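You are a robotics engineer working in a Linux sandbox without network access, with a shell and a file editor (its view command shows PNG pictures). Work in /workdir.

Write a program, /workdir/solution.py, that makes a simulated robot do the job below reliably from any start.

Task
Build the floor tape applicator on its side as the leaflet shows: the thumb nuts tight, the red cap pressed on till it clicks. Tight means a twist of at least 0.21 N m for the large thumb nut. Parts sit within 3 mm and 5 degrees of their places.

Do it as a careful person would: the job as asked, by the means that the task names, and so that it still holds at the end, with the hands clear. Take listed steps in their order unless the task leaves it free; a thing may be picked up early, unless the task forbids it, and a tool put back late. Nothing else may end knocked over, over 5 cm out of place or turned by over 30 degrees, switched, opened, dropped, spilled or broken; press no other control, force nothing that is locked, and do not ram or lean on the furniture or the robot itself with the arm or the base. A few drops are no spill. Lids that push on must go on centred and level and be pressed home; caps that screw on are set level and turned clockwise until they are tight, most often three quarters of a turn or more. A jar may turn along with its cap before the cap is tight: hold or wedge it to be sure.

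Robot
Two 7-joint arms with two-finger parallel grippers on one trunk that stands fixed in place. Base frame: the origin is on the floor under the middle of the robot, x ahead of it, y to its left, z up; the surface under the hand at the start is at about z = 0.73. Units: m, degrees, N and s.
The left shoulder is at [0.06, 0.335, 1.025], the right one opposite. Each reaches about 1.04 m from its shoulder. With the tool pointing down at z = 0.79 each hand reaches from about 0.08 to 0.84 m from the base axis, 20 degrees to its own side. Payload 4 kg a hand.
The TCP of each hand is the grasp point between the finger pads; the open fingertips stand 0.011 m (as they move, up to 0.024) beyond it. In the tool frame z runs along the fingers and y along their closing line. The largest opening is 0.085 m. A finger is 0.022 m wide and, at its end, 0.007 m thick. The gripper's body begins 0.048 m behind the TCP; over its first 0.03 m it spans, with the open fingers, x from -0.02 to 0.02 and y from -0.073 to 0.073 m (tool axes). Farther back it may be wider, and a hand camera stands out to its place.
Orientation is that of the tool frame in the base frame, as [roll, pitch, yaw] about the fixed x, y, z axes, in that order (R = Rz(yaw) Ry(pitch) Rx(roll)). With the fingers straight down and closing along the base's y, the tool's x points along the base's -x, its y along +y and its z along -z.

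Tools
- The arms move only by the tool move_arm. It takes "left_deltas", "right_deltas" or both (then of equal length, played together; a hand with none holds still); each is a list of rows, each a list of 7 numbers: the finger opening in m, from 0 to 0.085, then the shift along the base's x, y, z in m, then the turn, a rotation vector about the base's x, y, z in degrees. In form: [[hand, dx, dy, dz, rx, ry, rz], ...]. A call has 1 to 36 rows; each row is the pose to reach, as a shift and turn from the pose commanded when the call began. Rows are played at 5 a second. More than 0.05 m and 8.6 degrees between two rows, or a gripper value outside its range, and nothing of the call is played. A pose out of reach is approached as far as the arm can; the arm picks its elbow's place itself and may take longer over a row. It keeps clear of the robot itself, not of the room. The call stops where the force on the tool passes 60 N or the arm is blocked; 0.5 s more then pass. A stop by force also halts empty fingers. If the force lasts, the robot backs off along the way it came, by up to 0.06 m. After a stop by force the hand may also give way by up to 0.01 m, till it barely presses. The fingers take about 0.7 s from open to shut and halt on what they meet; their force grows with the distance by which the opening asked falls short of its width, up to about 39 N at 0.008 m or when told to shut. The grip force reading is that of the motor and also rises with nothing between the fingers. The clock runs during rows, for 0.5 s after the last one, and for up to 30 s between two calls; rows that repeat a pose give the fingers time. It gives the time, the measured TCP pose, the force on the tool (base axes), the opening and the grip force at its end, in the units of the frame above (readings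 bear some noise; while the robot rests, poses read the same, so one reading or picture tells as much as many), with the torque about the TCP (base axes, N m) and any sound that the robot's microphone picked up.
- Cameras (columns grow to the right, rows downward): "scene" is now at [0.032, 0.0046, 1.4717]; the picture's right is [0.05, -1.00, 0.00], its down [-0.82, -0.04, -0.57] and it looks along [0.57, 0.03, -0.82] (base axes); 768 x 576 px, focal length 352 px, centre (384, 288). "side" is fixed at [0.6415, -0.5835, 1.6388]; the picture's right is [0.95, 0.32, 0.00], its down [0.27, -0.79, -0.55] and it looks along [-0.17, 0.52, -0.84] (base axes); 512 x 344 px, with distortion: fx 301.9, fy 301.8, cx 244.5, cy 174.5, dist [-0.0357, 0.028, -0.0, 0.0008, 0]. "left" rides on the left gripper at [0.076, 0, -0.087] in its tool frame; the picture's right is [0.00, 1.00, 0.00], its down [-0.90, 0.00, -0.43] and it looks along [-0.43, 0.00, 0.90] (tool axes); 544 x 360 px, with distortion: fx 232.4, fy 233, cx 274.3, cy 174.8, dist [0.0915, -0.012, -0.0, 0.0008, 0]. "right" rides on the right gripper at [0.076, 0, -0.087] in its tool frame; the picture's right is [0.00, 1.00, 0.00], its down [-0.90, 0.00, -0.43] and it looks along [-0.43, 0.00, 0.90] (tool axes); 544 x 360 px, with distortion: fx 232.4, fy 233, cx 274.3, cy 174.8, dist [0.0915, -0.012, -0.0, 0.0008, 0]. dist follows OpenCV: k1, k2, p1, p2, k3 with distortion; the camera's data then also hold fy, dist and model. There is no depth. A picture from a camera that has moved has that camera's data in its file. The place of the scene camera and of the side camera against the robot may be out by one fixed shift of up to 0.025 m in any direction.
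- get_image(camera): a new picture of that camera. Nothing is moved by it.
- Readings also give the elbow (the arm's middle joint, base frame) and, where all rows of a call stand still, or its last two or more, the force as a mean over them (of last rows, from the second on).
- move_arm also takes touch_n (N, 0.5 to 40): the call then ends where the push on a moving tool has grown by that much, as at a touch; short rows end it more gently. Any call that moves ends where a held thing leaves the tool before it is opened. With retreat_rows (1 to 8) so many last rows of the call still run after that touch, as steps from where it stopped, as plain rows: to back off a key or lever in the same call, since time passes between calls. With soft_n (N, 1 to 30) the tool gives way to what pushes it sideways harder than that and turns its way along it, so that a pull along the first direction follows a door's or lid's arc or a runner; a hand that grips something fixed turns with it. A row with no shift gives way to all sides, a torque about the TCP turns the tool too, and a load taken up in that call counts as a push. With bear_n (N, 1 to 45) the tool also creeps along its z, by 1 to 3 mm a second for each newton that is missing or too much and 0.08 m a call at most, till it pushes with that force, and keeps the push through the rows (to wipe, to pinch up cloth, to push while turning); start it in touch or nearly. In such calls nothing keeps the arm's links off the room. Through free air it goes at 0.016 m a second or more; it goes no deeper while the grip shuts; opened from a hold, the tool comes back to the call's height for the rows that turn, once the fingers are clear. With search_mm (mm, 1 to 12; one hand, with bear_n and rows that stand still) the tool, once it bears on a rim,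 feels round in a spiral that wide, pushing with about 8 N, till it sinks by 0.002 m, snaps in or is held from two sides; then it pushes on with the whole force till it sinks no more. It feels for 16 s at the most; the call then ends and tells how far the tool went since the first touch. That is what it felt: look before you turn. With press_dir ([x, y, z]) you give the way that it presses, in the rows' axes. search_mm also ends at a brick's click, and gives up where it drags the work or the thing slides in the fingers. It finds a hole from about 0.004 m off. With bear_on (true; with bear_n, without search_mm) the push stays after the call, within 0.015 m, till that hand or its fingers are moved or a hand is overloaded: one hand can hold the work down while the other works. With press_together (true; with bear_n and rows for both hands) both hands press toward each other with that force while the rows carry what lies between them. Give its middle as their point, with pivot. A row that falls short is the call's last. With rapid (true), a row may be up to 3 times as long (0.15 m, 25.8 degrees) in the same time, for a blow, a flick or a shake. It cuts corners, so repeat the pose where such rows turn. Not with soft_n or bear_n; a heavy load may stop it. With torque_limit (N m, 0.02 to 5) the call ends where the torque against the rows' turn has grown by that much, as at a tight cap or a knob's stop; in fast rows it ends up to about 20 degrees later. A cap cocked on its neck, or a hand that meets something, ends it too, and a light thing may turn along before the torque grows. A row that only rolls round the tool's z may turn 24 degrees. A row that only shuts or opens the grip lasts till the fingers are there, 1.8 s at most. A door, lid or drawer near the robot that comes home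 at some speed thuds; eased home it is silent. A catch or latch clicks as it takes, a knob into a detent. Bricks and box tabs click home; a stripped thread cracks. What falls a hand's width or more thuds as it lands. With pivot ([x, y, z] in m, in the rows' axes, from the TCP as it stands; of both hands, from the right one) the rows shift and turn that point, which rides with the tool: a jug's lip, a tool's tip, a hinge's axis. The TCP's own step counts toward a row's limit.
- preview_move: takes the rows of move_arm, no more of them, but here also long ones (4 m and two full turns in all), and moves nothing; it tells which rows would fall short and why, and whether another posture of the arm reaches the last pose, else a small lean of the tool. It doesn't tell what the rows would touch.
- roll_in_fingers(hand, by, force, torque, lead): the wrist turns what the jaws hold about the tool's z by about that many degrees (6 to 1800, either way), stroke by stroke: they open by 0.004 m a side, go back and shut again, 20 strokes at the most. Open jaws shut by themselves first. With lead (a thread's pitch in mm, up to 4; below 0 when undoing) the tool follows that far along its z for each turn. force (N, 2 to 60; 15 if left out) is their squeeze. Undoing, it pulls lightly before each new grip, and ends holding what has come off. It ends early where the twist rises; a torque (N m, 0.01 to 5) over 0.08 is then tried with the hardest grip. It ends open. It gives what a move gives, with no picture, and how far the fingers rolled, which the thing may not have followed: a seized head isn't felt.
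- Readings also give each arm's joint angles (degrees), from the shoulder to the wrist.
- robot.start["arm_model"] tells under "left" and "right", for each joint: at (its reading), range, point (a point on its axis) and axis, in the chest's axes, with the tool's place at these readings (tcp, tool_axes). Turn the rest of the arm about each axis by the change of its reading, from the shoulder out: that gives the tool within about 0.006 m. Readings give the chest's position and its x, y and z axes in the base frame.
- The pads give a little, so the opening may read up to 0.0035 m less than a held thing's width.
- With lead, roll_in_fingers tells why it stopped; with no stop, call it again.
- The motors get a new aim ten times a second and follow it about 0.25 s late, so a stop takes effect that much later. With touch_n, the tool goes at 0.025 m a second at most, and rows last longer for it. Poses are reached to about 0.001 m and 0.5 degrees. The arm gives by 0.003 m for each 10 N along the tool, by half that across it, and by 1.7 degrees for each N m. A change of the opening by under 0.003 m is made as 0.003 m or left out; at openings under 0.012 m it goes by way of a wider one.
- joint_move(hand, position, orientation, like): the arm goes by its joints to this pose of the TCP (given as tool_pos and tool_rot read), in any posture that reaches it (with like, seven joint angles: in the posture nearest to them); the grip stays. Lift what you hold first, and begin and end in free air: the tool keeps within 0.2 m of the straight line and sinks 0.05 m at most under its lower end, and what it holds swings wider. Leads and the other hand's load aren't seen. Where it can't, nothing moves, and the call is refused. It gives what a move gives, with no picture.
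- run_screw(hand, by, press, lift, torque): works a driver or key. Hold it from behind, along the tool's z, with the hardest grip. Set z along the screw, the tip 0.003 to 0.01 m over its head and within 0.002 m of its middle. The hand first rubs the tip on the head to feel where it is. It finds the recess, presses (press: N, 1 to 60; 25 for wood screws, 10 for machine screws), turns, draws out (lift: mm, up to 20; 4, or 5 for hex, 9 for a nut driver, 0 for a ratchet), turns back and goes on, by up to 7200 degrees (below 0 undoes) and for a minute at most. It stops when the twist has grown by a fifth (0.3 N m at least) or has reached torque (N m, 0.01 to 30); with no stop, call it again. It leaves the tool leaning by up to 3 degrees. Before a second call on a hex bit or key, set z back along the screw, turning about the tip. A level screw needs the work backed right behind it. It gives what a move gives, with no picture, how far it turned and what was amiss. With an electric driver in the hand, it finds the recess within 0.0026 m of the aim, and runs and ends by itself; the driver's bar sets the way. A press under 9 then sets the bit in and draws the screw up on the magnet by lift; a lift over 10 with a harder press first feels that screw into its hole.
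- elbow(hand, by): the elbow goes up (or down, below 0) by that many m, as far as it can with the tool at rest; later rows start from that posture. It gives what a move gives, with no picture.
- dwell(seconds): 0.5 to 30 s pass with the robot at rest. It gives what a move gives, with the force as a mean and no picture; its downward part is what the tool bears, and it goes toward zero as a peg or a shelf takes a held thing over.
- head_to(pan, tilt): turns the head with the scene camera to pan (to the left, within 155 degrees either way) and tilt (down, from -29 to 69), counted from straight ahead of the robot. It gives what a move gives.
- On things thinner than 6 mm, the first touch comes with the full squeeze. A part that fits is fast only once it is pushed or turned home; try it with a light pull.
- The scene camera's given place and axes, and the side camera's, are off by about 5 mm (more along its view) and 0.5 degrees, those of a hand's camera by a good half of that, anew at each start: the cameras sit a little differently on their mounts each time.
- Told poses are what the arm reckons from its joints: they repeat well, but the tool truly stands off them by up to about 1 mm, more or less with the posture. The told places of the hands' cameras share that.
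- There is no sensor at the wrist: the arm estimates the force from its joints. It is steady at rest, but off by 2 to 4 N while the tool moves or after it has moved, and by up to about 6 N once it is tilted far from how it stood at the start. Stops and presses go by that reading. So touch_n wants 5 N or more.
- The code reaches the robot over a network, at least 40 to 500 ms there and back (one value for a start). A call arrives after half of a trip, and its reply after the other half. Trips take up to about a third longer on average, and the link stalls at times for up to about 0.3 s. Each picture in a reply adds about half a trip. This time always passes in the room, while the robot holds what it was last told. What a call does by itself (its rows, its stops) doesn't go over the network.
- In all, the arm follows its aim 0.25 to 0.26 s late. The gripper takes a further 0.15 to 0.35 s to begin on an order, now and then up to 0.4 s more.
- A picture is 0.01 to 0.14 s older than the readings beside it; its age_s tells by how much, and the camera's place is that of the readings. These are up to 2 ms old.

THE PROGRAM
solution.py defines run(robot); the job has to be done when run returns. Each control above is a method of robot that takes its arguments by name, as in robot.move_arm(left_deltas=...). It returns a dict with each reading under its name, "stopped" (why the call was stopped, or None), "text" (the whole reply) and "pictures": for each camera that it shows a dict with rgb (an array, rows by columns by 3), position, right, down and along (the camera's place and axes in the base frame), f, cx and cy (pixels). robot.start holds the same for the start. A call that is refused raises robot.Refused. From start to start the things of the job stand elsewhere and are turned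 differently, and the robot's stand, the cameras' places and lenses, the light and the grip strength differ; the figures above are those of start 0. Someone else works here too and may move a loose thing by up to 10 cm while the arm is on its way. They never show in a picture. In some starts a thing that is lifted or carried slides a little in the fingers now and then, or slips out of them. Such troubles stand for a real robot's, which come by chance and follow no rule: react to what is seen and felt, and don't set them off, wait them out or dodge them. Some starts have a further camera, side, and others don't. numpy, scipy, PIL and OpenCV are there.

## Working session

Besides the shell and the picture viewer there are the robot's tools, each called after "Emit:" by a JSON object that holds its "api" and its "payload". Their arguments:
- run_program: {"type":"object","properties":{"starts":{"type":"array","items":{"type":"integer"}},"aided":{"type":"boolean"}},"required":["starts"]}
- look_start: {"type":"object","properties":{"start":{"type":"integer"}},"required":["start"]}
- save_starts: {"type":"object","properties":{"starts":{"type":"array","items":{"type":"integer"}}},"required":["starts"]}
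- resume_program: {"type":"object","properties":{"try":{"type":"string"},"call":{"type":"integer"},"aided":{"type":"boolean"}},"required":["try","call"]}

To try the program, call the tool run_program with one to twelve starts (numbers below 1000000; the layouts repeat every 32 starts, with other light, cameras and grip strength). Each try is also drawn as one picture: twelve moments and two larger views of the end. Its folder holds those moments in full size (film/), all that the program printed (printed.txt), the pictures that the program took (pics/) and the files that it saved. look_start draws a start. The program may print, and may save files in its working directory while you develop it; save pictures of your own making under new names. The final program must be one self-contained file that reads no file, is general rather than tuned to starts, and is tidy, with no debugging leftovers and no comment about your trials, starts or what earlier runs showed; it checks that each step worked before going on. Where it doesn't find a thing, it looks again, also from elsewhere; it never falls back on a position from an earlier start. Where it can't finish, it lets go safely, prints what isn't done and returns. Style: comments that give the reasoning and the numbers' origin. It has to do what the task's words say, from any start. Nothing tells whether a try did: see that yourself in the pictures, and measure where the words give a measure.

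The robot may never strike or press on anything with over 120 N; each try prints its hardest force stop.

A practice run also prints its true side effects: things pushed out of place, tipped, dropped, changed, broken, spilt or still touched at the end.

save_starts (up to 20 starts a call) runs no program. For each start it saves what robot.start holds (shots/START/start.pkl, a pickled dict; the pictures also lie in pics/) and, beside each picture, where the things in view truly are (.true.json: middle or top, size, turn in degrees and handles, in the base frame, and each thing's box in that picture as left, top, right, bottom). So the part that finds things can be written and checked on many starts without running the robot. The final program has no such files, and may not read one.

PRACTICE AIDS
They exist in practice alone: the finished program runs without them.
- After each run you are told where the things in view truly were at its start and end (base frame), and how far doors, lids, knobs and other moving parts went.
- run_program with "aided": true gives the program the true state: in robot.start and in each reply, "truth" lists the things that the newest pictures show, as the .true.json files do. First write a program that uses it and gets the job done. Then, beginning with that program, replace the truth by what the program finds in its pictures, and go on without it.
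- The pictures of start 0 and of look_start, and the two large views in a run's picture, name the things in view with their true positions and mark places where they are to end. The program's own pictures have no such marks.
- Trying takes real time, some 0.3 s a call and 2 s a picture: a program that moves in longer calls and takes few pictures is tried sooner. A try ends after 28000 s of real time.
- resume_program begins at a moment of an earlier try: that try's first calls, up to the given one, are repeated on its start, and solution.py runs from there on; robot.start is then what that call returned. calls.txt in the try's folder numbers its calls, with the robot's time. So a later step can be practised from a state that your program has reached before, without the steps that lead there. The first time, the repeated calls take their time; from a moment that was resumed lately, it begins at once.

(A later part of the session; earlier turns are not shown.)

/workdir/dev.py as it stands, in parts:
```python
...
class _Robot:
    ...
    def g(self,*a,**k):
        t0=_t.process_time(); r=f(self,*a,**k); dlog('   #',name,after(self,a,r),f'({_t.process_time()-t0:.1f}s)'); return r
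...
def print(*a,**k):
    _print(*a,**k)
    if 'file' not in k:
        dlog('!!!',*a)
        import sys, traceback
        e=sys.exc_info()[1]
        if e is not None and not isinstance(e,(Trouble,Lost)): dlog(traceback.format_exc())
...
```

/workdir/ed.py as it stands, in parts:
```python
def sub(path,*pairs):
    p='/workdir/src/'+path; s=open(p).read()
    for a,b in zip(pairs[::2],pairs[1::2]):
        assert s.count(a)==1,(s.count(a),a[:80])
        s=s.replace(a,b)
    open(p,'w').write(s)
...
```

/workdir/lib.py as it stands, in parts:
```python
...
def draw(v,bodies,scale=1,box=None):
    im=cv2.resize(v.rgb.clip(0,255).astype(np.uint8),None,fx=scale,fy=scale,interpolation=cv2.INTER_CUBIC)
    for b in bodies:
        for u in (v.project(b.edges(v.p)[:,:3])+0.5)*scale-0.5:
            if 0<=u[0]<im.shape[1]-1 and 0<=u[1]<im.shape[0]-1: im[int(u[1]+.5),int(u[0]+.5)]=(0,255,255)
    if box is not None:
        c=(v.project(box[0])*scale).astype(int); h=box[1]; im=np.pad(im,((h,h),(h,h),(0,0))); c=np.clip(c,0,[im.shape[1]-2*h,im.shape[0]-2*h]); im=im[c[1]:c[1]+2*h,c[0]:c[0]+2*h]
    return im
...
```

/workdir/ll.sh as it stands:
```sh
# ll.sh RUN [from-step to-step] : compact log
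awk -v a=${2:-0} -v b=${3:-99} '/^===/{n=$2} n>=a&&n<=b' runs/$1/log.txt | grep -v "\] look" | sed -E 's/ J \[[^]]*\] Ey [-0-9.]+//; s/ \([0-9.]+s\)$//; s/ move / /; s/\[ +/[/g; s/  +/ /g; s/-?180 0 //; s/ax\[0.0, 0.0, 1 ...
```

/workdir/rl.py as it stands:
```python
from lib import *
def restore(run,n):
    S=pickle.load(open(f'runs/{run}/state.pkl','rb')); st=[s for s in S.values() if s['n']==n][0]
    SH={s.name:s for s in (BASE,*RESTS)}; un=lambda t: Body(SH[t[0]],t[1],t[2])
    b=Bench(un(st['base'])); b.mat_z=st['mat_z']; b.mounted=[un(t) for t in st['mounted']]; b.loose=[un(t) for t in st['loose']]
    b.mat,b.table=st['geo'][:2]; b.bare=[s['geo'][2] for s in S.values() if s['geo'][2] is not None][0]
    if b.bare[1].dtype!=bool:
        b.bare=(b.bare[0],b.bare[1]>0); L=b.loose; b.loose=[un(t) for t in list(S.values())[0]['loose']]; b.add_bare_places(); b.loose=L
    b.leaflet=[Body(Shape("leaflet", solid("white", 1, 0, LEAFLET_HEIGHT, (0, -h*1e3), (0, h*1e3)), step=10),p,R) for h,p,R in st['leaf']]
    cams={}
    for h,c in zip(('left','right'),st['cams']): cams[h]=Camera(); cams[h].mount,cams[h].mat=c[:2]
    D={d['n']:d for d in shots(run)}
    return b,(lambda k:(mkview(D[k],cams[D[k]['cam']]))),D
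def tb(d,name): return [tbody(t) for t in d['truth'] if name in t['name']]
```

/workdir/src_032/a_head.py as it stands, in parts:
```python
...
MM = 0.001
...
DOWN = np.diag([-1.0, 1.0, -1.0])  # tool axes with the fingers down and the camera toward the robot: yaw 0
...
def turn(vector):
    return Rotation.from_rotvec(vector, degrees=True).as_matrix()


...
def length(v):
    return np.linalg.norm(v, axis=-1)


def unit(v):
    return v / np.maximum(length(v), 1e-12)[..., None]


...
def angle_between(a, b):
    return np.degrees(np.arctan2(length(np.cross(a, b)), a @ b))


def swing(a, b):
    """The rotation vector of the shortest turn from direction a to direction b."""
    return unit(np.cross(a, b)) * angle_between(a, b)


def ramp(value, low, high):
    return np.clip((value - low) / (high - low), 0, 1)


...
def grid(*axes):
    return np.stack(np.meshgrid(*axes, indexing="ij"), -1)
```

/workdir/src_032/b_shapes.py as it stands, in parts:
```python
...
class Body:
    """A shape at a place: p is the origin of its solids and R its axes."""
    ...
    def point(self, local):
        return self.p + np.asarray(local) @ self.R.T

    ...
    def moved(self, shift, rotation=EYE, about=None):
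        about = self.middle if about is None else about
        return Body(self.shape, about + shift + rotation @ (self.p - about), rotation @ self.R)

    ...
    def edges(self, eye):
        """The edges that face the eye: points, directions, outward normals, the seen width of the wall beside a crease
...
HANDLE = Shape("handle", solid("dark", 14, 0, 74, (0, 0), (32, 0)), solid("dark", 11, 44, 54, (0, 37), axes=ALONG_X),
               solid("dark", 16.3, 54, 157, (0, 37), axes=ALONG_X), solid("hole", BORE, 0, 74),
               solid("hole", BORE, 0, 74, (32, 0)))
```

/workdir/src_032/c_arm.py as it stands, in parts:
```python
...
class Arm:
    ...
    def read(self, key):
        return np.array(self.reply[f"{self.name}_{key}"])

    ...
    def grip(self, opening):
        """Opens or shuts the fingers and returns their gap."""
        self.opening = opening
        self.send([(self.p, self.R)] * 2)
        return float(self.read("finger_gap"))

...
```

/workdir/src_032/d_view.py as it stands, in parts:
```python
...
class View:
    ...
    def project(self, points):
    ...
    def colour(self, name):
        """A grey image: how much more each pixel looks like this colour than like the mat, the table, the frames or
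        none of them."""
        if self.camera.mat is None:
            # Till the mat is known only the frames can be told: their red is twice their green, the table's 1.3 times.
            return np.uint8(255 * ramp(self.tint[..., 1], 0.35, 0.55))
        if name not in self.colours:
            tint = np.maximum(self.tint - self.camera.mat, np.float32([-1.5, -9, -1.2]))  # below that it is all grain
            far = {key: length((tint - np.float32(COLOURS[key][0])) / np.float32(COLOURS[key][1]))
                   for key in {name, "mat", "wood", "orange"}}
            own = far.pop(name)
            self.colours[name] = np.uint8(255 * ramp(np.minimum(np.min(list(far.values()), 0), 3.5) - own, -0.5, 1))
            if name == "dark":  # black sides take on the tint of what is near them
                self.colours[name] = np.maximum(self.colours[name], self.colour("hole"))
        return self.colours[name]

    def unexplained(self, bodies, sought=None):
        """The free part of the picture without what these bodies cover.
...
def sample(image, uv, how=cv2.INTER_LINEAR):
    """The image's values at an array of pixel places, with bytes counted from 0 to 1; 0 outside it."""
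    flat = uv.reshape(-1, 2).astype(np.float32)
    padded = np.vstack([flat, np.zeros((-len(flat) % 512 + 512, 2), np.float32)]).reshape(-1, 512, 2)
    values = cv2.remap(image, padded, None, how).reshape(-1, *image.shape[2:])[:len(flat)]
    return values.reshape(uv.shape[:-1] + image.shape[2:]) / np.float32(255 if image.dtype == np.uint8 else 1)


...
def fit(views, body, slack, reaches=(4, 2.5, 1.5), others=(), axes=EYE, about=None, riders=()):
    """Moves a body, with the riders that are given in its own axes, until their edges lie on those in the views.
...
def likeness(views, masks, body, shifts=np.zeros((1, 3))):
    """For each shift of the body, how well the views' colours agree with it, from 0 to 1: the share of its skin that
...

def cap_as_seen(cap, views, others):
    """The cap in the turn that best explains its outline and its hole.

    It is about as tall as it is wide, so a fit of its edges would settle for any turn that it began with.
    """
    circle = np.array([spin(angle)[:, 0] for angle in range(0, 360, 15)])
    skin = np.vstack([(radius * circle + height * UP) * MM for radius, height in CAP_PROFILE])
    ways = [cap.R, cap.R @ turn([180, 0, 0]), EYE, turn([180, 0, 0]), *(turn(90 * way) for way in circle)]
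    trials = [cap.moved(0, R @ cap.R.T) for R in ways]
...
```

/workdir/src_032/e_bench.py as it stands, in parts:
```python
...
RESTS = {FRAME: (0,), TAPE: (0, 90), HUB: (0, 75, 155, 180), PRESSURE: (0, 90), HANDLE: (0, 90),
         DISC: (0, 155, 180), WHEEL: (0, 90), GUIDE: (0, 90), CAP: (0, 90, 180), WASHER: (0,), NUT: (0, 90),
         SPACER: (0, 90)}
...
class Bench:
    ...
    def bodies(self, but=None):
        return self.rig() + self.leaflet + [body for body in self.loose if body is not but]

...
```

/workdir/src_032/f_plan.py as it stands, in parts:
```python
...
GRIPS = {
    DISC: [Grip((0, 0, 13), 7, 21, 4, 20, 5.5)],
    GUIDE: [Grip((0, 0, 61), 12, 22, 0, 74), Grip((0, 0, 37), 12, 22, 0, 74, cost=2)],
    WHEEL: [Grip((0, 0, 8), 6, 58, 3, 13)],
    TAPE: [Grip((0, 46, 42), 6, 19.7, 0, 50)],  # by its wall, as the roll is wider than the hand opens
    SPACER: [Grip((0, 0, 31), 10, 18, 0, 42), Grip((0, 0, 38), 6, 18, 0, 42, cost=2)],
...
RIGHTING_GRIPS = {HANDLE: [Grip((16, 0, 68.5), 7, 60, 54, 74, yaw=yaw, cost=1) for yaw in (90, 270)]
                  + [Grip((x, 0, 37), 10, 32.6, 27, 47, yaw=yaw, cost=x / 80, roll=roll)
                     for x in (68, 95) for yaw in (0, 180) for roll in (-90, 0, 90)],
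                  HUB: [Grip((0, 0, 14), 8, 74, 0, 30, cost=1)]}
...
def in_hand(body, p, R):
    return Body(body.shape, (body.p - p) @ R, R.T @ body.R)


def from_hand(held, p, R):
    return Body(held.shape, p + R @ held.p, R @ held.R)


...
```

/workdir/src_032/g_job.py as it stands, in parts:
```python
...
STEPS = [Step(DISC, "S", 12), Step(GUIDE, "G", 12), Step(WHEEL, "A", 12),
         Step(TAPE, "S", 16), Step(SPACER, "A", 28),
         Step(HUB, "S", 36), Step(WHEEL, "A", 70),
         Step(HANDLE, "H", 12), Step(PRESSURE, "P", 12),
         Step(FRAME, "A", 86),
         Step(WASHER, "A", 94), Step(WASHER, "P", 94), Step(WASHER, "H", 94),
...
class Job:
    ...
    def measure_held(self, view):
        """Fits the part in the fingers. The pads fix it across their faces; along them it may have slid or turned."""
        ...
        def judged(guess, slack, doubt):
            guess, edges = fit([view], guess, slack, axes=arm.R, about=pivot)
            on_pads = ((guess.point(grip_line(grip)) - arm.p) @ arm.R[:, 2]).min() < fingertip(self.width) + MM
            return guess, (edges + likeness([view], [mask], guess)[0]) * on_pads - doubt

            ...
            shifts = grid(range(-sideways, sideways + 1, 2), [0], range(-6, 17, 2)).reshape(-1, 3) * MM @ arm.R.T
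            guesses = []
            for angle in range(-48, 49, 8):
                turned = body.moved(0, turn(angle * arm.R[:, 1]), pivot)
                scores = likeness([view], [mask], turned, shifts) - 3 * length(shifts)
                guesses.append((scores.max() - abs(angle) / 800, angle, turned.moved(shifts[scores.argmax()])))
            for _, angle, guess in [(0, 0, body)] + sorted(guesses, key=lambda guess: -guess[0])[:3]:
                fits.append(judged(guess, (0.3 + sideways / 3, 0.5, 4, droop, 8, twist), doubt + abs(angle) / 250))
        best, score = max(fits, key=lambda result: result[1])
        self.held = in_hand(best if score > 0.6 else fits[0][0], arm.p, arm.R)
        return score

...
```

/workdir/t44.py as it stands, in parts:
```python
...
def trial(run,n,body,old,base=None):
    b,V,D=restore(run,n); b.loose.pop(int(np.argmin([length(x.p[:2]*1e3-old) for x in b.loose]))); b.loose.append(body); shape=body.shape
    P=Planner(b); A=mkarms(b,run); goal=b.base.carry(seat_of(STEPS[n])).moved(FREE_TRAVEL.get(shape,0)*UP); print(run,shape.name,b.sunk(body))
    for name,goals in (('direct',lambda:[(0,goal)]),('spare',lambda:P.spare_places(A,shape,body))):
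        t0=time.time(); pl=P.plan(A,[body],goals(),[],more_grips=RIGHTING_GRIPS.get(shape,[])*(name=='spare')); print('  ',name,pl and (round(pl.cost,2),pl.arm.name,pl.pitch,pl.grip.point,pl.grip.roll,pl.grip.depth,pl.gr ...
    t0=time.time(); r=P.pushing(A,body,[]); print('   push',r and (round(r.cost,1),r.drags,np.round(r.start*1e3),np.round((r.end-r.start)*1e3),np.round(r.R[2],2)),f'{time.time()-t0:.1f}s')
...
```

```bash
cd /workdir && sed -i "s/^        v.colours\['steel'\]=.*$//" t51.py && OMP_NUM_THREADS=1 python3 t51.py | awk '{print $2,$NF}' | sort | tr '\n' ' '; echo; ./ll.sh 032_start46 7 7 | cut -c1-170 | head -150
```

```text
3 3 absent -0.01 absent 0.15 absent 0.20 present 0.48 present 0.72 present 0.78 present 0.80 present 0.82 present 0.84 present 0.85 present 0.92 present 0.99 present 1.17 present 1.17 present 1.27 present 1.27 present 1.30 present 1.32 present 1.34 present 1.37 present 1.37 present 1.39 present 1.40 present 1.43 present 1.46 present 1.46 present 1.49 present 1.50 present 1.50 present 1.51 present 1.53 present 1.54 present 1.55 present 1.56 present 1.56 present 1.58 present 1.58 present 1.59 present 1.60 present 1.61 present 1.61 present 1.61 present 1.62 present 1.62 present 1.64 present 1.64 present 1.65 present 1.65 present 1.67 present 1.70 present 1.70 present 1.70 present 1.71 present 1.78 
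=== 7 handle H call 211 t352.6
 # choose handle [568.2 410.8 766.9]  left pitch 0 d12 p6 cost 0.40 direct True 
[212] t355.4 l [504.8 253.7 898.8] [27] F [-0.3 0.7 -0.2] Tz 0.05 g 58.0 0.1 
[213] t357.7 l [573.3 457.8 898.7] [84] F [1.8 1.1 1.7] Tz -0.02 g 57.6 0.1 
 # choose handle [552.7 411. 772.2] ax[-0.02, -0.19, 0.98] left pitch 0 d12 p6 cost 0.40 direct True 
[215] t359.4 l [557.1 449.8 900.9] [180 -11 84] F [0.8 3.7 -0.9] Tz -0.01 g 57.6 0.0 
[216] t360.8 l [557.1 449.9 861.9] [180 -11 84] F [-0.8 0.5 1.3] Tz 0.02 g 39.6 0.0 
!!! handle on H: the handle isn't where it was
[218] t362.5 l [557.6 449.5 901. ] [180 -11 84] F [1.1 1.1 -0.3] Tz 0.07 g 40.0 0.1 
[219] t365.9 l [550.5 405.6 925.8] [-174 0 -8] F [0.9 0. -0.3] Tz -0.02 g 85.2 0.2 
[220] t369.2 l [543.6 362.3 949.5] [-101] F [0.9 -0.5 -0.3] Tz 0.16 g 85.2 0.0 
[222] t371.9 l [575.3 391.9 949.7] [-42] F [-0.4 1.7 0.8] Tz 0.16 g 85.2 0.0 
[223] t374.0 l [602.9 419.7 949.9] [9] F [1.2 0.8 -0.9] Tz -0.05 g 85.2 0.1 
[225] t376.5 l [562.5 437.7 950.1] [68] F [1.5 1.2 0. ] Tz 0.03 g 85.2 0.0 
[226] t378.7 l [528.3 454.7 950. ] [119] F [1.6 -0.7 0.4] Tz 0.05 g 85.2 0.0 
[227] t380.4 l elbo [528.5 454.4 949.9] [119] F [1.9 -0.3 -0.3] Tz 0.1 g 85.2 0.1 {'by': 0.3} 
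 # add_found ('handle', ('handle [550.7 398.4 766.9] ax[-0.0, 0.0, 1.0]', ''))
 # choose handle [550.7 398.4 766.9] ax[-0.0, 0.0, 1.0] left pitch 0 d12 p6 cost 1.97 direct True 
[229] t394.7 l [556.2 444.6 899.7] [83] F [0.2 1. -0.7] Tz 0.08 g 58.4 0.1 
 # choose handle [550.9 395.3 759.7] ax[-0.02, -0.03, 1.0] left pitch 0 d12 p6 cost 1.94 direct True 
[231] t396.7 l [554.1 440.3 835.5] [179 -2 85] F [0.4 0.6 0. ] Tz 0.22 g 40.4 0.0 
!!! handle on H: the handle isn't where it was
[233] t398.5 l [554.7 440.7 900. ] [179 -2 85] F [1.7 2.5 -0.3] Tz 0.1 g 40.4 0.0 
[234] t401.9 l [546.6 392.2 926.1] [-179 -1 -13] F [0.1 1.5 -0.2] Tz 0.0 g 85.2 0.1 
[235] t405.1 l [539.6 346.6 949.6] [-102] F [0.4 2.2 -0.6] Tz 0.09 g 85.2 0.1 
[237] t407.6 l [573.2 376.4 949.9] [-44] F [-0.2 0.3 1. ] Tz 0.07 g 85.2 0.1 
[238] t409.8 l [600.7 401.7 949.7] [8] F [-0.3 1.3 0.5] Tz -0.01 g 85.2 0.1 
[240] t412.3 l [561.6 421.9 950.5] [66] F [0.2 1.3 -0.3] Tz 0.08 g 85.2 0.1 
[241] t414.5 l [527.4 440. 949.7] [118] F [1.2 1.5 -1. ] Tz 0.25 g 85.2 0.0 
 # add_found ('handle', ('handle [552.2 397.4 766.9] ax[-0.0, 0.0, 1.0]', ''))
 # choose handle [552.2 397.4 766.9] ax[-0.0, 0.0, 1.0] left pitch 0 d12 p6 cost 3.46 direct True 
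[243] t429.0 l [555.9 444.2 898.4] [85] F [-0.5 0.9 -1.4] Tz 0.2 g 58.4 0.0 
 # choose handle [550.2 392.6 758.4]  left pitch 0 d12 p6 cost 3.41 direct True 
[245] t431.0 l [554.6 439.5 831.3] [85] F [-0.8 1.4 0.4] Tz 0.11 g 40.4 0.1 
[247] t432.1 l [554.6 440.5 826.9] [180 -2 85] F [0.1 1.5 0.6] Tz 0.21 g 40.4 0.2 
[248] t434.3 l [554.5 440.2 797.2] [180 -2 85] F [1.5 0.1 0.1] Tz 0.18 g 40.4 0.1 {'touch_n': 8} 
[249] t435.6 l [554.6 440.3 797.2] [180 -2 85] F [1.4 -0.1 0.1] Tz 0.19 g 28.0 20.9 
[250] t437.0 l [554. 439.8 809.7] [180 -2 85] F [1.4 0.1 -3.5] Tz -0.09 g 28.0 20.9 
 # take held [25. -0. 72.9] ax[-0.0, -0.0, -1.0]
[251] t439.0 l [554.6 440. 948.9] [180 -2 85] F [1.4 0.9 -2.3] Tz 0.04 g 28.0 21.0 
[252] t441.8 l [554.9 319.2 948.2] [-178 -1 12] F [0.2 1.8 -0.1] Tz -0.03 g 28.0 20.7 
[253] t444.7 l [555.2 187.1 948.3] [-69] F [0. 1.7 -2.6] Tz 0.0 g 28.0 21.1 
[254] t447.3 l [555.1 77.5 948.5] [-135] F [-0.3 -0.7 -1.8] Tz 0.03 g 28.0 21.1 
 # measure_held slid[] q1.18 [25.2 -0.5 70.8] ax[-0.004, -0.008, -1.0] 
 # track [437.6 49.2 739.7] -89.76 q0.81 
[256] t449.2 l [554.6 78.2 928.3] [-135] F [0.4 0.4 0.2] Tz 0.15 g 28.0 20.4 
 # measure_held slid[] q1.22 [27.2 -1.1 69.9] ax[-0.024, -0.007, -1.0] 
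 # track [437.5 48.9 739.7] -89.87 q0.74 
[258] t450.7 l [554.5 78.3 925.2] [-180 1 -136] F [1.4 0. 0.7] Tz 0.16 g 28.0 21.0 
[259] t453.4 l [554.8 78.4 916.8] [-180 1 -136] F [2.1 0.5 3.5] Tz 0.16 g 28.0 21.3 {'touch_n': 7} 
[260] t454.8 l [557.3 80.3 914. ] [-179 2 -135] F [0.6 1.1 -2.6] Tz 0.13 g 28.0 20.7 {'touch_n': 10} stopped in row 4 (left hand): the force on the tool changed by as muc
[261] t459.1 l [559.7 81.6 911.1] [-179 2 -135] F [-0.1 2.8 8.5] Tz -0.02 g 28.0 20.6 {'bear_n': 8, 'press_dir': [0, 0, -1]} 
[262] t460.1 l [557.8 80.9 911.4] [-179 2 -135] F [0.4 1.3 2.1] Tz -0.02 g 28.0 20.4 
[263] t461.1 l [557.2 80.3 913. ] [-180 2 -135] F [-0.7 0.1 -0.7] Tz -0.04 g 28.0 20.4 
[264] t462.4 l [557.8 80.5 910.4] [-180 2 -135] F [-0.6 0.8 -1.2] Tz -0.05 g 28.0 21.2 {'touch_n': 10} stopped in row 4 (left hand): the force on the tool changed by as m
[265] t463.8 l [557.4 80.3 929.3] [-179 2 -135] F [0.7 1.7 -0.3] Tz -0.12 g 28.0 20.8 
[266] t464.6 l [554.2 78.3 928.6] [-179 2 -136] F [2.4 1.5 0.3] Tz 0.07 g 28.0 20.4 
 # measure_held slid[] q1.11 [42.8 -0.6 54.7] ax[-0.305, -0.011, -0.952] 
 # track [437.5 48.9 739.7] -89.84 q0.82 
[268] t466.0 l [554.5 78. 955.7] [-180 1 -136] F [-0.2 1.9 0.2] Tz 0.1 g 28.0 20.3 
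[269] t468.3 l [553.7 76.6 954.2] [-179 18 -136] F [0.8 0.5 -2.4] Tz 0.14 g 28.0 20.9 
 # measure_held slid[] q1.44 [43.4 -0.6 54.9] ax[-0.301, -0.012, -0.954] 
 # track [437.7 49.6 739.9] -90.00 q0.88 
[271] t471.5 l [554.4 77.5 924. ] [-179 18 -136] F [0.1 0.4 0.8] Tz 0.26 g 28.0 20.7 
 # measure_held slid[] q1.44 [42.5 -1. 54.4] ax[-0.31, -0.006, -0.951] 
 # track [437.7 48.6 739.9] -89.84 q0.98 
[273] t473.0 l [553.6 75.9 920.6] [-180 18 -136] F [1.1 1.1 -0.2] Tz 0.21 g 28.0 21.2 
[274] t475.8 l [554.1 76.1 913.9] [-180 18 -136] F [0.6 2.6 6.1] Tz 0.16 g 28.0 21.0 {'touch_n': 7} 
[275] t477.3 l [559.8 81.1 906.1] [-179 19 -136] F [1.6 1.2 -0.9] Tz 0.16 g 28.0 20.8 {'touch_n': 10} stopped in row 5 (left hand): the force on the tool changed by as mu
[276] t481.7 l [562.6 83.4 899. ] [-179 19 -135] F [7. 5.6 5.3] Tz 0.12 g 28.0 20.6 {'bear_n': 8, 'press_dir': [0, 0, -1]} 
[277] t482.7 l [562.1 82.8 899.4] [-179 19 -136] F [5.8 4. 1.3] Tz 0.12 g 28.0 21.5 
[278] t483.6 l [560.4 81.7 900.8] [-180 19 -136] F [3.3 3.9 0.1] Tz 0.03 g 28.0 20.9 
[279] t485.1 l [562.9 84.4 893.3] [-179 19 -136] F [1. 2.9 -0.7] Tz 0.01 g 28.0 20.7 {'touch_n': 10} stopped in row 4 (left hand): the force on the tool changed by as muc
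[280] t489.5 l [566.8 87.8 884.8] [-179 19 -135] F [5.2 3.7 6.1] Tz 0.19 g 28.0 20.9 {'bear_n': 8, 'press_dir': [0, 0, -1]} 
[281] t490.4 l [565.8 87.3 885.9] [-179 19 -135] F [5.2 2.5 1.5] Tz 0.13 g 28.0 20.8 
[282] t491.4 l [564.9 86.4 887.1] [-179 19 -136] F [3.4 2.3 0.6] Tz -0.03 g 28.0 20.2 
[283] t492.8 l [566.9 87.6 880. ] [-179 20 -135] F [0. 0.2 2.2] Tz 0.09 g 28.0 20.6 {'touch_n': 10} stopped in row 4 (left hand): the force on the tool changed by as much
[284] t497.2 l [568.2 87.5 879. ] [-179 20 -135] F [1.8 1.1 6.1] Tz -0.01 g 28.0 20.5 {'bear_n': 8, 'press_dir': [0, 0, -1]} 
[285] t498.2 l [567.3 88. 879.3] [-179 20 -135] F [2.3 0.4 1. ] Tz 0.17 g 28.0 20.9 
[286] t499.1 l [566.7 87.3 882.1] [-179 20 -135] F [2.1 -0.2 -0.2] Tz 0.1 g 28.0 20.8 
[287] t500.5 l [567.7 87.8 879.1] [-179 20 -135] F [3.2 2.7 0.1] Tz 0.1 g 28.0 21.1 {'touch_n': 10} stopped in row 4 (left hand): the force on the tool changed by as much
[288] t502.9 l [567. 87.5 923.6] [-179 19 -136] F [1. -0.2 -2.7] Tz -0.03 g 28.0 20.3 
[289] t504.3 l [553.5 75.9 921.9] [-180 18 -136] F [1.9 0.8 -1.5] Tz 0.04 g 28.0 21.5 
 # measure_held slid[] q0.76 [42.7 -0.4 54.4] ax[-0.311, -0.007, -0.95] 
 # track [437.3 49. 740. ] -89.80 q0.98 
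[291] t505.7 l [553.9 76.1 919.7] [-180 18 -136] F [1.6 0.8 -1.8] Tz 0.08 g 28.0 21.1 
[292] t508.5 l [553.1 76.4 909.4] [-180 18 -136] F [1.2 2.3 -0.6] Tz 0.06 g 28.0 20.7 {'touch_n': 7} 
[293] t510.3 l [555.8 79.1 893.9] [-179 19 -136] F [1. 1.4 0.1] Tz 0.11 g 28.0 20.9 {'touch_n': 10} stopped in row 6 (left hand): the force on the tool changed by as much
[294] t514.6 l [556.8 79.5 892.7] [-180 19 -136] F [1.6 5.2 6.9] Tz 0.03 g 28.0 20.9 {'bear_n': 8, 'press_dir': [0, 0, -1]} 
[295] t515.6 l [556.6 79.4 892.8] [-180 19 -136] F [3.1 3.9 0.8] Tz 0.11 g 28.0 20.9 
[296] t516.6 l [556.3 79.5 893.2] [-180 19 -136] F [3.5 3.3 -1.6] Tz 0.14 g 28.0 20.2 
[297] t517.6 l [556.5 79.9 896.1] [-180 19 -136] F [3. 4. -3.] Tz 0.08 g 28.0 21.1 
[298] t518.8 l [556.3 79.5 892.8] [-180 19 -136] F [1.5 3.8 0.3] Tz 0.14 g 28.0 21.1 {'touch_n': 10} stopped in row 3 (left hand): the force on the tool changed by as muc
[299] t520.8 l [555.8 78.8 923.3] [-179 19 -136] F [1.8 0.2 -4.1] Tz 0.12 g 28.0 21.3 
[300] t521.5 l [553.5 75.6 922.6] [-180 18 -136] F [0.7 1.2 -2. ] Tz 0.11 g 28.0 20.8 
 # measure_held slid[] q0.68 [25.2 -0.4 72.9] ax[-0.0, 0.006, -1.0] 
 # track [436.2 48.5 739.9] -89.61 q0.90 
[302] t523.6 l [553.1 75.9 956.4] [-180 18 -136] F [0.5 -0.6 -1.7] Tz 0.03 g 28.0 20.5 
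[303] t525.2 l [553.7 76.5 957.3] [180 -1 -135] F [0. 2.4 -0.9] Tz -0.02 g 28.0 20.3 
 # measure_held slid[] q0.73 [23.2 -0.8 73.5] ax[0.024, 0.005, -1.0] 
 # track [436.6 49. 739.6] -89.53 q0.83 
[305] t527.6 l [553.8 77.2 930.3] [180 -2 -135] F [2.1 3.5 -0.9] Tz 0.18 g 28.0 20.7 
 # measure_held slid[] q0.69 [23.7 -1.5 73.3] ax[0.015, 0.008, -1.0] 
 # track [435.9 48.1 739.7] -89.72 q0.85 
[307] t529.1 l [552.7 75.8 927.6] [179 -1 -136] F [1.3 3.7 -0.2] Tz 0.24 g 28.0 20.2 
[308] t531.8 l [552.9 75.2 923.9] [179 -1 -136] F [2.9 2.4 1.5] Tz 0.3 g 28.0 21.0 {'touch_n': 7} stopped in row 10 (left hand): the force on the tool changed by as muc 
[309] t548.9 l [551.3 74.8 923.3] [-180 -1 -136] F [0.1 -0.6 4.3] Tz 0.11 g 28.0 21.2 {'bear_n': 7, 'press_dir': [0, 0, -1], 'search_mm': 3} ['the left tool went since th
[310] t549.9 l [550.4 76. 923. ] [180 -1 -137] F [-0.2 0.8 1.7] Tz 0.11 g 28.0 20.8 
[311] t550.9 l [550.5 76.2 923. ] [180 -1 -137] F [-0.5 1. -0.9] Tz 0.12 g 28.0 20.6 
[312] t551.9 l [550.4 76.6 927. ] [180 -1 -137] F [-0.2 1.4 -1. ] Tz 0.03 g 28.0 21.0 
[313] t552.7 l [550.2 76.4 930.6] [180 -1 -137] F [-1.2 1.6 -1. ] Tz 0.05 g 28.0 20.7 
[314] t553.5 l [553.7 76.2 929.8] [179 -1 -137] F [0.1 0.4 -0.6] Tz 0.13 g 28.0 21.3 
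 # measure_held slid[] q0.89 [3.3 -2. 90.1] ax[0.321, 0.013, -0.947] 
 # track [436.3 48.5 739.7] -89.68 q0.76 
[316] t555.3 l [553.4 75.8 969. ] [179 -1 -137] F [1.9 0.1 -2.1] Tz -0.22 g 28.0 20.1 
[317] t556.9 l [559.8 82.8 969.3] [179 -18 -136] F [0.1 1.5 -0.9] Tz 0.03 g 28.0 20.5 
 # measure_held slid[] q0.94 [5.1 -1.7 90.1] ax[0.313, 0.016, -0.95] 
 # track [436.1 49.1 739.6] -89.92 q0.78 
[319] t559.2 l [558.9 82. 941.2] [179 -18 -136] F [-0.1 0.7 -2. ] Tz 0.21 g 28.0 21.0 
 # measure_held slid[] q0.80 [13.5 -1.6 84. ] ax[0.279, 0.016, -0.96] 
 # track [436.4 48.9 739.5] -89.92 q0.75 
[321] t560.7 l [560.9 83. 934.5] [179 -17 -135] F [-0.6 -0.2 -0.3] Tz 0.18 g 28.0 20.8 
 # measure_held slid[] q0.98 [13.6 -1.4 83.9] ax[0.279, 0.019, -0.96] 
 # track [436.3 48.9 739.5] -89.84 q0.77 
[323] t562.1 l [562.7 85.7 931.2] [179 -16 -135] F [1.1 0.6 1.1] Tz 0.1 g 28.0 21.1 
[324] t564.9 l [562.4 84.9 921.6] [179 -16 -135] F [1.1 1.2 0.6] Tz 0.15 g 28.0 20.7 {'touch_n': 7} 
[325] t566.1 l [562.7 84.7 921.6] [179 -16 -135] F [0.3 1. 1. ] Tz 0.13 g 28.0 20.4 {'touch_n': 10} stopped in row 3 (left hand): the force on the tool changed by as much
[326] t570.5 l [562.9 84.9 921.6] [179 -16 -135] F [-0.7 0.4 6.1] Tz 0.13 g 28.0 21.2 {'bear_n': 8, 'press_dir': [0, 0, -1]} 
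[327] t571.5 l [563. 85. 921.6] [179 -16 -135] F [-0.3 0.8 2.7] Tz 0.18 g 28.0 20.0 
[328] t572.5 l [563. 85.2 923. ] [179 -16 -135] F [0. 0.3 -0.8] Tz 0.11 g 28.0 20.9 
[329] t573.7 l [563. 85. 921.7] [179 -16 -135] F [0.1 -0.2 0.7] Tz 0.01 g 28.0 20.8 {'touch_n': 10} stopped in row 3 (left hand): the force on the tool changed by as much
[330] t574.9 l [562.4 85.2 934.4] [179 -16 -135] F [1. 0.6 -1.7] Tz -0.16 g 28.0 20.4 
!!! handle on H: the handle doesn't go on its stud
[331] t575.7 l [562.8 85.7 951.6] [179 -16 -135] F [-0.3 2.6 0. ] Tz 0.05 g 28.0 21.1 
[332] t578.6 l [632.4 75.5 953. ] [179 -27 -90] F [-0.1 1.9 -1.2] Tz 0.28 g 28.0 20.6 
[333] t580.4 l [635.9 77.7 864.2] [179 -27 -90] F [-2.6 7.2 23.7] Tz -0.04 g 28.8 20.0 
!!! handle on H: the left arm fell short by 17 mm and 0 degrees
[334] t582.7 l [632.6 74.9 935.7] [179 -27 -90] F [0.9 2.1 -0.7] Tz -0.18 g 29.2 19.8 
!!! handle on H: the left arm fell short by 17 mm and 0 degrees
[335] t583.5 l [632.1 74.9 952.4] [179 -27 -90] F [1.5 1.6 -0.7] Tz 0.02 g 29.2 20.4 
[336] t585.4 l [648.8 187.1 952.5] [179 -27 -90] F [1.5 -0.3 -0.8] Tz 0.08 g 29.2 20.2 
[337] t587.2 l [650.1 188.3 864.2] [178 -28 -90] F [-4.4 5.3 25.8] Tz 0.08 g 28.8 19.9 
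!!! handle on H: the left arm fell short by 16 mm and 1 degrees
[338] t588.8 l [648.7 186.3 937.2] [179 -27 -90] F [-0.1 1. -2.1] Tz -0.13 g 29.2 20.3 
!!! handle on H: the left arm fell short by 17 mm and 1 degrees
[339] t589.6 l [648.6 187.2 952.5] [179 -27 -90] F [0.4 -0.4 -2.1] Tz 0.0 g 29.2 19.4 
[340] t593.3 l [619.9 131.2 953.2] [179 -27 -45] F [1.8 1. 0.5] Tz 0.07 g 29.2 20.0 
[341] t595.1 l [619.3 131.5 864.1] [179 -28 -45] F [-7.5 4.3 25.6] Tz 0.04 g 29.2 20.2 
!!! handle on H: the left arm fell short by 16 mm and 1 degrees
[342] t597.5 l [620.2 131.1 937.2] [179 -27 -45] F [1.5 1.9 -2.7] Tz 0.0 g 29.2 20.1 
```

```bash
cd /workdir && cat > t52.py <<'E'
from rl import *
import sys
run=sys.argv[1]; b,V,D=restore(run,7); ims=[]
SH={s.name:s for s in RESTS}
for n in map(int,sys.argv[2].split(',')):
    v=V(n); B=[Body(SH[x['held'][0]],*x['held'][1:]) for x in D[n].get('notes',[]) if 'held' in x]
    v.rgb=255*(v.rgb/255)**0.7
    im=draw(v,B,1)[:,110:440].copy(); cv2.putText(im,str(n),(2,12),0,0.5,(255,0,0)); ims.append(im)
ims+=[ims[0]*0]*(-len(ims)%5)
cv2.imwrite('v/a.png',np.vstack([np.hstack(ims[i:i+5]) for i in range(0,len(ims),5)])[...,::-1])
E
OMP_NUM_THREADS=1 python3 t52.py 032_start46 214,217,221,224,246,255,267,272,301,315
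```

```text
(no output)
```

View /workdir/v/a.png

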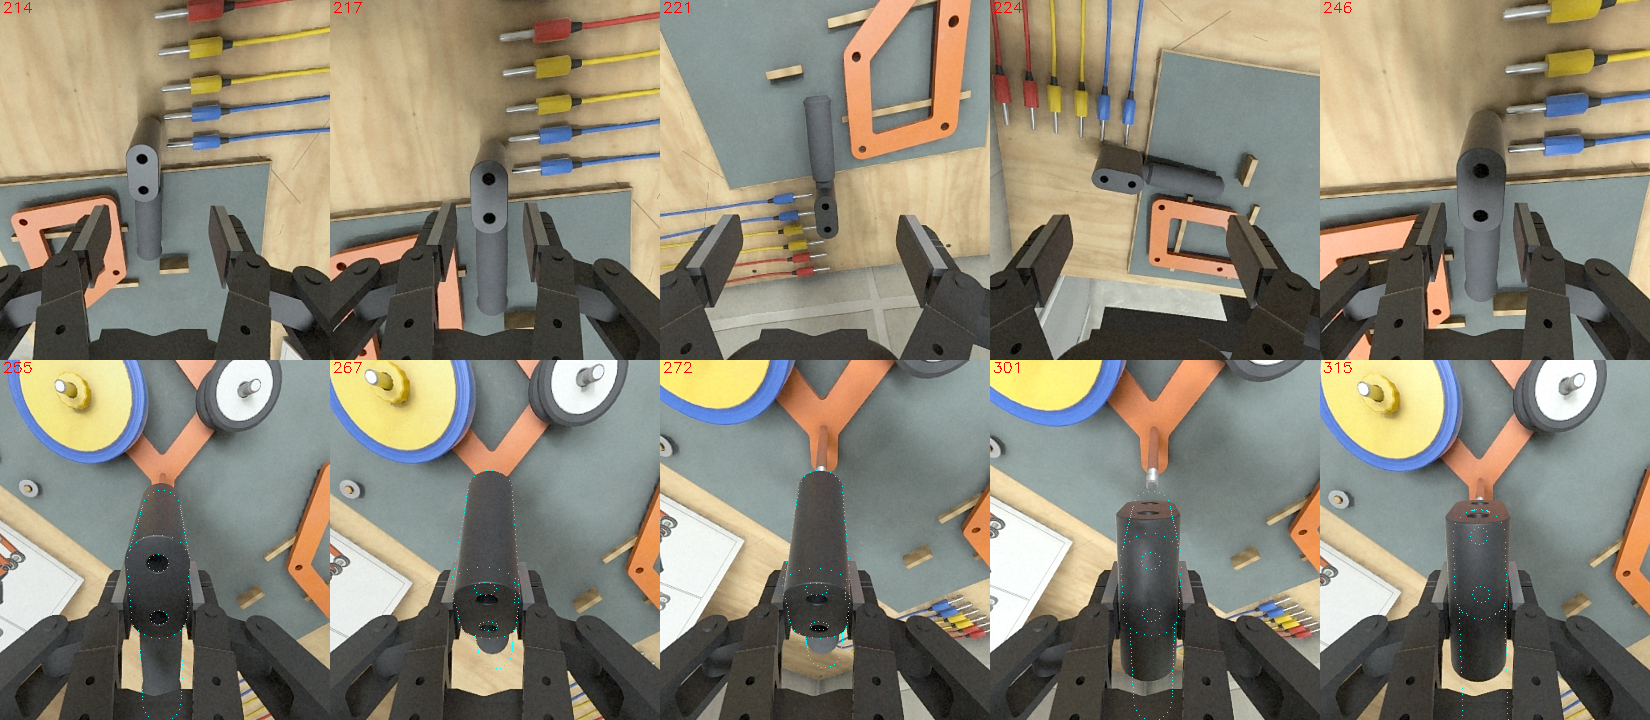

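```bash
cd /workdir && nproc && cat > t53.py <<'E'
from rl import *
import sys
SH={s.name:s for s in RESTS}
def sharpness(view, body, shifts):
    rows = body.edges(view.p)
    uv = view.project(rows[:, :3])
    normal = unit(view.project(rows[:, :3] + 1e-4 * rows[:, 3:6]) - uv)[:, ::-1] * [1, -1]
    uv = view.project(rows[:, :3] + shifts[:, None])
    step = length(sample(view.tint, uv + 1.5*normal) - sample(view.tint, uv - 1.5*normal))
    shown = sample(view.free, uv, cv2.INTER_NEAREST)
    return (ramp(step, 0.03, 0.25) * shown).sum(1) / (shown.sum(1) + 10)
for spec in sys.argv[1:]:
  run,ns=spec.split(':'); b,V,D=restore(run,7); ims=[]
  for n in map(int,ns.split(',')):
    v=V(n); p,R,g=D[n]['hand']; body=from_hand(Body(HANDLE,[0.025,0,0.0729],DOWN),p,R); pivot=body.point([0.025,0,0.061])
    mask=v.unexplained(b.bodies(),body); t0=time.time()
    shifts=grid(np.arange(-6,6.1,0.75),[0],range(-6,13,2)).reshape(-1,3)*MM@R.T; G=[]
    for a in range(-100,101,2):
        t=body.moved(0,turn(a*R[:,1]),pivot); s=sharpness(v,t,shifts); G.append((s.max(),a,t.moved(shifts[s.argmax()])))
    G.sort(key=lambda g:-g[0]); print(run,n,f'{time.time()-t0:.1f}s'); F=[]
    for s,a,t in G[:6]:
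        f,e=fit([v],t,(2,0.5,3,0.7,3,1.5),axes=R,about=pivot,reaches=(2.5,1.5)); l=likeness([v],[mask],f)[0]; h=in_hand(f,p,R); F.append((e+l,f))
        print(f'   s{s:.2f} a{a} -> tilt {np.degrees(np.arctan2(h.axis[0],-h.axis[2])):.1f} pivot',(h.point([0.025,0,0.061])*1e3).round(1),f'e{e:.2f} l{l:.2f}')
    f,e=fit([v],body,(1.5,.5,.3,.7,1,1.5),axes=R,about=pivot); print(f'   gripped e{e:.2f} l{likeness([v],[mask],f)[0]:.2f}')
    v.rgb=255*(v.rgb/255)**0.7
    im=draw(v,[max(F,key=lambda f:f[0])[1]],2)[200:,400:700].copy(); cv2.putText(im,str(n),(2,12),0,0.5,(255,0,0)); ims.append(im)
  cv2.imwrite('v/a.png',np.hstack(ims)[...,::-1])
E
OMP_NUM_THREADS=1 python3 t53.py 032_start46:255,257,267,272,301,315
```

```text
2
032_start46 255 0.4s
   s0.59 a4 -> tilt -3.5 pivot [ 3.7 -0.9  6.3] e0.80 l0.76
   s0.57 a6 -> tilt -5.8 pivot [ 1.1 -0.3  8.3] e0.47 l0.73
   s0.55 a2 -> tilt -3.4 pivot [ 3.6 -0.9  6.3] e0.80 l0.76
   s0.55 a-2 -> tilt 2.1 pivot [-3.2 -0.5 13.3] e0.55 l0.49
   s0.54 a-4 -> tilt 3.4 pivot [-4.3 -0.4 14.3] e0.51 l0.54
   s0.53 a-48 -> tilt 48.2 pivot [-1.8 -0.1  8.2] e0.44 l0.28
   gripped e0.50 l0.60
032_start46 257 0.4s
   s0.60 a4 -> tilt -3.4 pivot [ 3.2 -0.8  6.7] e0.79 l0.68
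   s0.59 a6 -> tilt -4.5 pivot [ 2.  -0.6  7.7] e0.59 l0.64
   s0.58 a-2 -> tilt 2.0 pivot [-3.2 -0.4 13.2] e0.52 l0.53
   s0.57 a2 -> tilt -3.3 pivot [ 3.5 -0.9  6.4] e0.83 l0.72
   s0.57 a-4 -> tilt 3.5 pivot [-4.5 -0.3 14.4] e0.48 l0.54
   s0.55 a10 -> tilt -10.4 pivot [-3.1 -0.1 10.8] e0.52 l0.60
   gripped e0.39 l0.55
032_start46 267 0.4s
   s0.76 a24 -> tilt -23.2 pivot [-3.3 -0.7  6.2] e0.78 l0.74
   s0.71 a22 -> tilt -23.1 pivot [-3.4 -0.7  6.4] e0.82 l0.74
   s0.65 a20 -> tilt -21.6 pivot [-2.8 -0.5  6. ] e0.57 l0.76
   s0.64 a26 -> tilt -26.2 pivot [-5.7 -0.5 11.8] e0.57 l0.56
   s0.64 a28 -> tilt -27.5 pivot [-6.5 -0.2 12.6] e0.56 l0.53
   s0.61 a18 -> tilt -18.2 pivot [-0.2  0.   4.8] e0.61 l0.76
   gripped e0.36 l0.33
032_start46 272 0.4s
   s0.75 a24 -> tilt -23.1 pivot [-3.4 -0.9  5.5] e0.89 l0.85
   s0.73 a22 -> tilt -21.3 pivot [-6.6 -0.6  8.4] e0.68 l0.74
   s0.67 a20 -> tilt -21.0 pivot [-7.4 -0.5  9.1] e0.71 l0.68
   s0.62 a26 -> tilt -25.6 pivot [-4.8 -0.7  6.3] e0.62 l0.73
   s0.61 a28 -> tilt -27.9 pivot [-6.7 -0.1 11.1] e0.57 l0.61
   s0.60 a18 -> tilt -18.2 pivot [-0.2 -0.1  4.3] e0.63 l0.85
   gripped e0.31 l0.58
032_start46 301 0.4s
   s0.59 a-20 -> tilt 19.8 pivot [ 3.2 -0.   7.6] e0.62 l0.80
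   s0.44 a-18 -> tilt 17.7 pivot [ 0.6 -0.3 22.2] e0.38 l0.83
   s0.42 a-56 -> tilt 55.0 pivot [ 6.8  0.  14.9] e0.27 l0.21
   s0.42 a-52 -> tilt 51.0 pivot [ 1.7  0.1 13.9] e0.27 l0.24
   s0.42 a-54 -> tilt 54.1 pivot [ 7.1 -0.1 14.4] e0.31 l0.26
   s0.41 a-58 -> tilt 58.7 pivot [ 5.6 -0.2 18.4] e0.20 l0.16
   gripped e0.24 l0.55
032_start46 315 0.4s
   s0.48 a-20 -> tilt 20.7 pivot [ 1.9 -0.1  5.7] e0.48 l0.70
   s0.41 a82 -> tilt -81.3 pivot [ 5.5  0.1 23.9] e0.33 l0.40
   s0.40 a-18 -> tilt 18.5 pivot [-3.5  0.  24.4] e0.32 l0.75
   s0.39 a84 -> tilt -84.7 pivot [ 6.5 -0.3 23.7] e0.27 l0.35
   s0.39 a58 -> tilt -58.2 pivot [ 0.7 -0.  23.5] e0.37 l0.10
   s0.38 a70 -> tilt -69.5 pivot [ 3.4 -0.2 24.3] e0.44 l0.30
   gripped e0.18 l0.51
```

View /workdir/v/a.png

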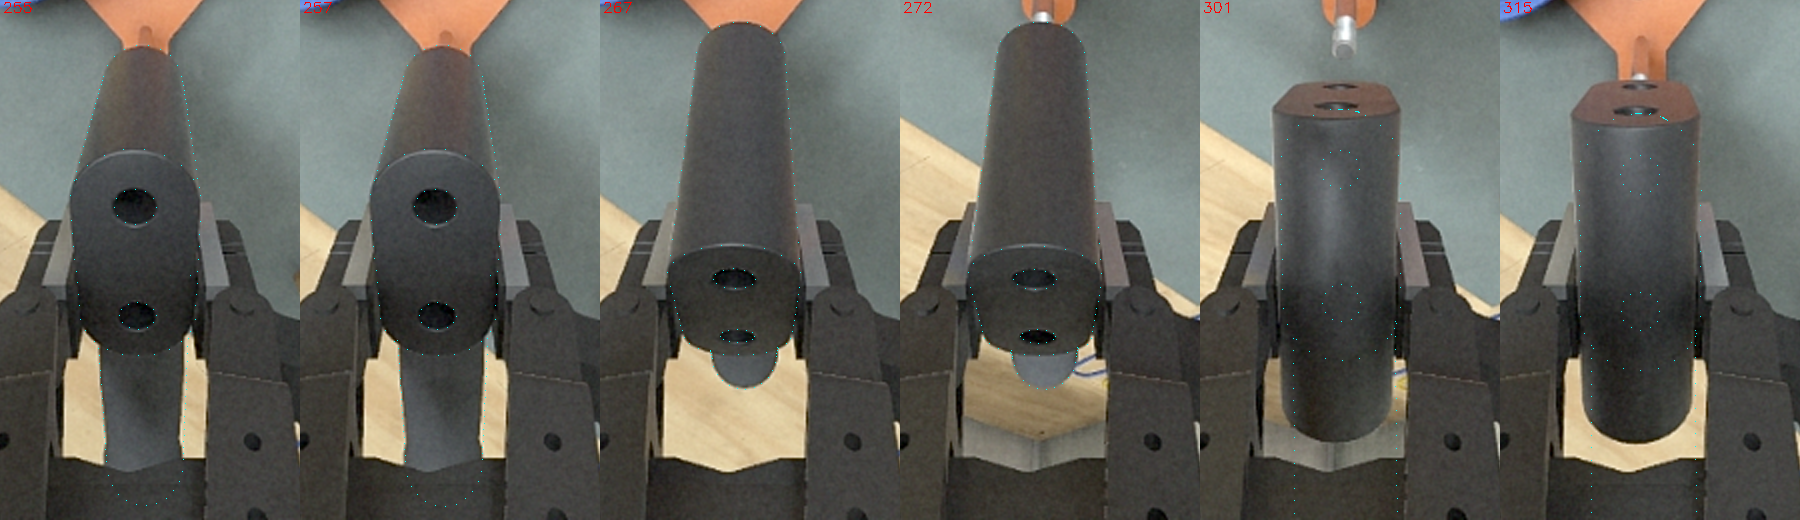

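```bash
cd /workdir && cat ed.py | head -20; grep -l "measure_held" t*.py; cat > x.py <<'E'
from ed import *
sub('d_view.py','''def cap_as_seen(''','''def crispness(view, body, shifts):
    """For each shift of the body, the share of its edges across which the picture changes by more than its grain."""
    rows = body.edges(view.p)
    normal = unit(view.project(rows[:, :3] + 1e-4 * rows[:, 3:6]) - view.project(rows[:, :3]))[:, ::-1] * [1, -1]
    uv = view.project(rows[:, :3] + shifts[:, None])
    change = length(sample(view.tint, uv + 1.5 * normal) - sample(view.tint, uv - 1.5 * normal))
    shown = sample(view.free, uv, cv2.INTER_NEAREST)
    return (ramp(change, 0.03, 0.25) * shown).sum(1) / (shown.sum(1) + 10)


def cap_as_seen(''',
'''            tint = np.maximum(self.tint - self.camera.mat, np.float32([-1.5, -9, -1.2]))  # below that it is all grain
''','''            # Below these bounds it is all grain, and steel may glint as brightly as it likes.
            tint = np.clip(self.tint - self.camera.mat, np.float32([-1.5, -9, -1.2]),
                           np.float32([0.8 if name == "steel" else 9, 9, 9]))
''')
sub('g_job.py','''        best, score = max(fits, key=lambda result: result[1])
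        self.held = in_hand(best if''','''        if body.shape in FINE:
            # Dark all over, it looks much the same at any tilt. Its edges tell the tilt, but only from within 2 mm.
            gripped, guesses = from_hand(self.gripped, arm.p, arm.R), []
            shifts = grid(range(-14, 15), [0], range(-8, 17, 2)).reshape(-1, 3) * MM @ arm.R.T
            for angle in range(-100, 101, 2):
                turned = gripped.moved(0, turn(angle * arm.R[:, 1]), gripped.point(np.array(grip.point) * MM))
                scores = crispness(view, turned, shifts)
                guesses.append((scores.max(), turned.moved(shifts[scores.argmax()])))
            for _, guess in sorted(guesses, key=lambda guess: -guess[0])[:6]:
                fits.append(judged(guess, (2, 0.5, 3, droop, 3, twist), 0.15))
        best, score = max(fits, key=lambda result: result[1])
        self.fits=fits
        self.held = in_hand(best if''')
E
python3 x.py; cat > t54.py <<'E'
from rl import *
import sys,re,types
SH={s.name:s for s in RESTS}
FINE=tuple(RESTS)
names=sys.argv[1].split(',')
for run in sorted(sum((glob.glob('runs/'+a+'*') for a in sys.argv[2:]),[])):
    run=run[5:]; L=open(f'runs/{run}/log.txt').read().split('\n'); D=None
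    for i,l in enumerate(L):
        if l.startswith('==='):
            n=int(l.split()[1]); sh=STEPS[n].shape; on=any(a in sh.name for a in names); b=None
        if '# take' in l and on:
            m=re.search(r'held \[(.*?)\] ax\[(.*?)\]',l); hp=np.array(m[1].split(),float)*MM; ax=unit(np.array(m[2].split(','),float)); first=True
        if '# measure_held' in l and on:
            k=int(re.match(r'\[(\d+)\] look',L[i-1])[1])
            if b is None:
                try: b,V,D=restore(run,n)
                except Exception: continue
            if k not in D: continue
            p,R,g=D[k]['hand']; old=in_hand([Body(SH[x['held'][0]],*x['held'][1:]) for x in D[k]['notes'] if 'held' in x][0],p,R)
            if first:
                J=Job.__new__(Job); J.bench=b; J.gripped=J.held=Body(sh,hp,turn(swing(old.axis,ax))@old.R); first=False
                J.grip=min(GRIPS[sh]+RIGHTING_GRIPS.get(sh,[]),key=lambda G:length(J.held.point(np.array(G.point)*MM)-[0,0,0.012])+abs(G.width*MM-g)); J.width=J.grip.width*MM
            J.arm=types.SimpleNamespace(p=p,R=R,read=lambda key:g); v=V(k); t0=time.time()
            s=J.measure_held(v); h=J.held; d=length(h.p-old.p)*1e3; a=angle_between(h.axis,old.axis)
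            f,fs=max(J.fits[-6:],key=lambda f:f[1]); f=in_hand(f,p,R)
            if d>0.8 or a>1.5 or len(names)==1: print(run,k,sh.name,re.search(r'q[-0-9.]+',l)[0],f'new q{s:.2f} d{d:.1f} a{a:.1f}',(old.p*1e3).round(1),(h.p*1e3).round(1),h.axis.round(3),f'| fine {fs:.2f}',((f.p-J.gripped.p)*1e3).round(1),f'{angle_between(f.axis,J.gripped.axis):.1f} {time.time()-t0:.1f}s',flush=True)
E
OMP_NUM_THREADS=1 timeout 550 python3 t54.py handle 027 031 032
```

```text
def sub(path,*pairs):
    p='/workdir/src/'+path; s=open(p).read()
    for a,b in zip(pairs[::2],pairs[1::2]):
        assert s.count(a)==1,(s.count(a),a[:80])
        s=s.replace(a,b)
    open(p,'w').write(s)
def between(path,a,b,new):
    p='/workdir/src/'+path; s=open(p).read(); i=s.index(a); j=s.index(b,i); open(p,'w').write(s[:i]+new+s[j:])
t49.py
t51.pyTraceback (most recent call last):
  File "/workdir/t54.py", line 24, in <module>
    s=J.measure_held(v); h=J.held; d=length(h.p-old.p)*1e3; a=angle_between(h.axis,old.axis)
  File "<string>", line 1735, in measure_held
NameError: name 'FINE' is not defined
```

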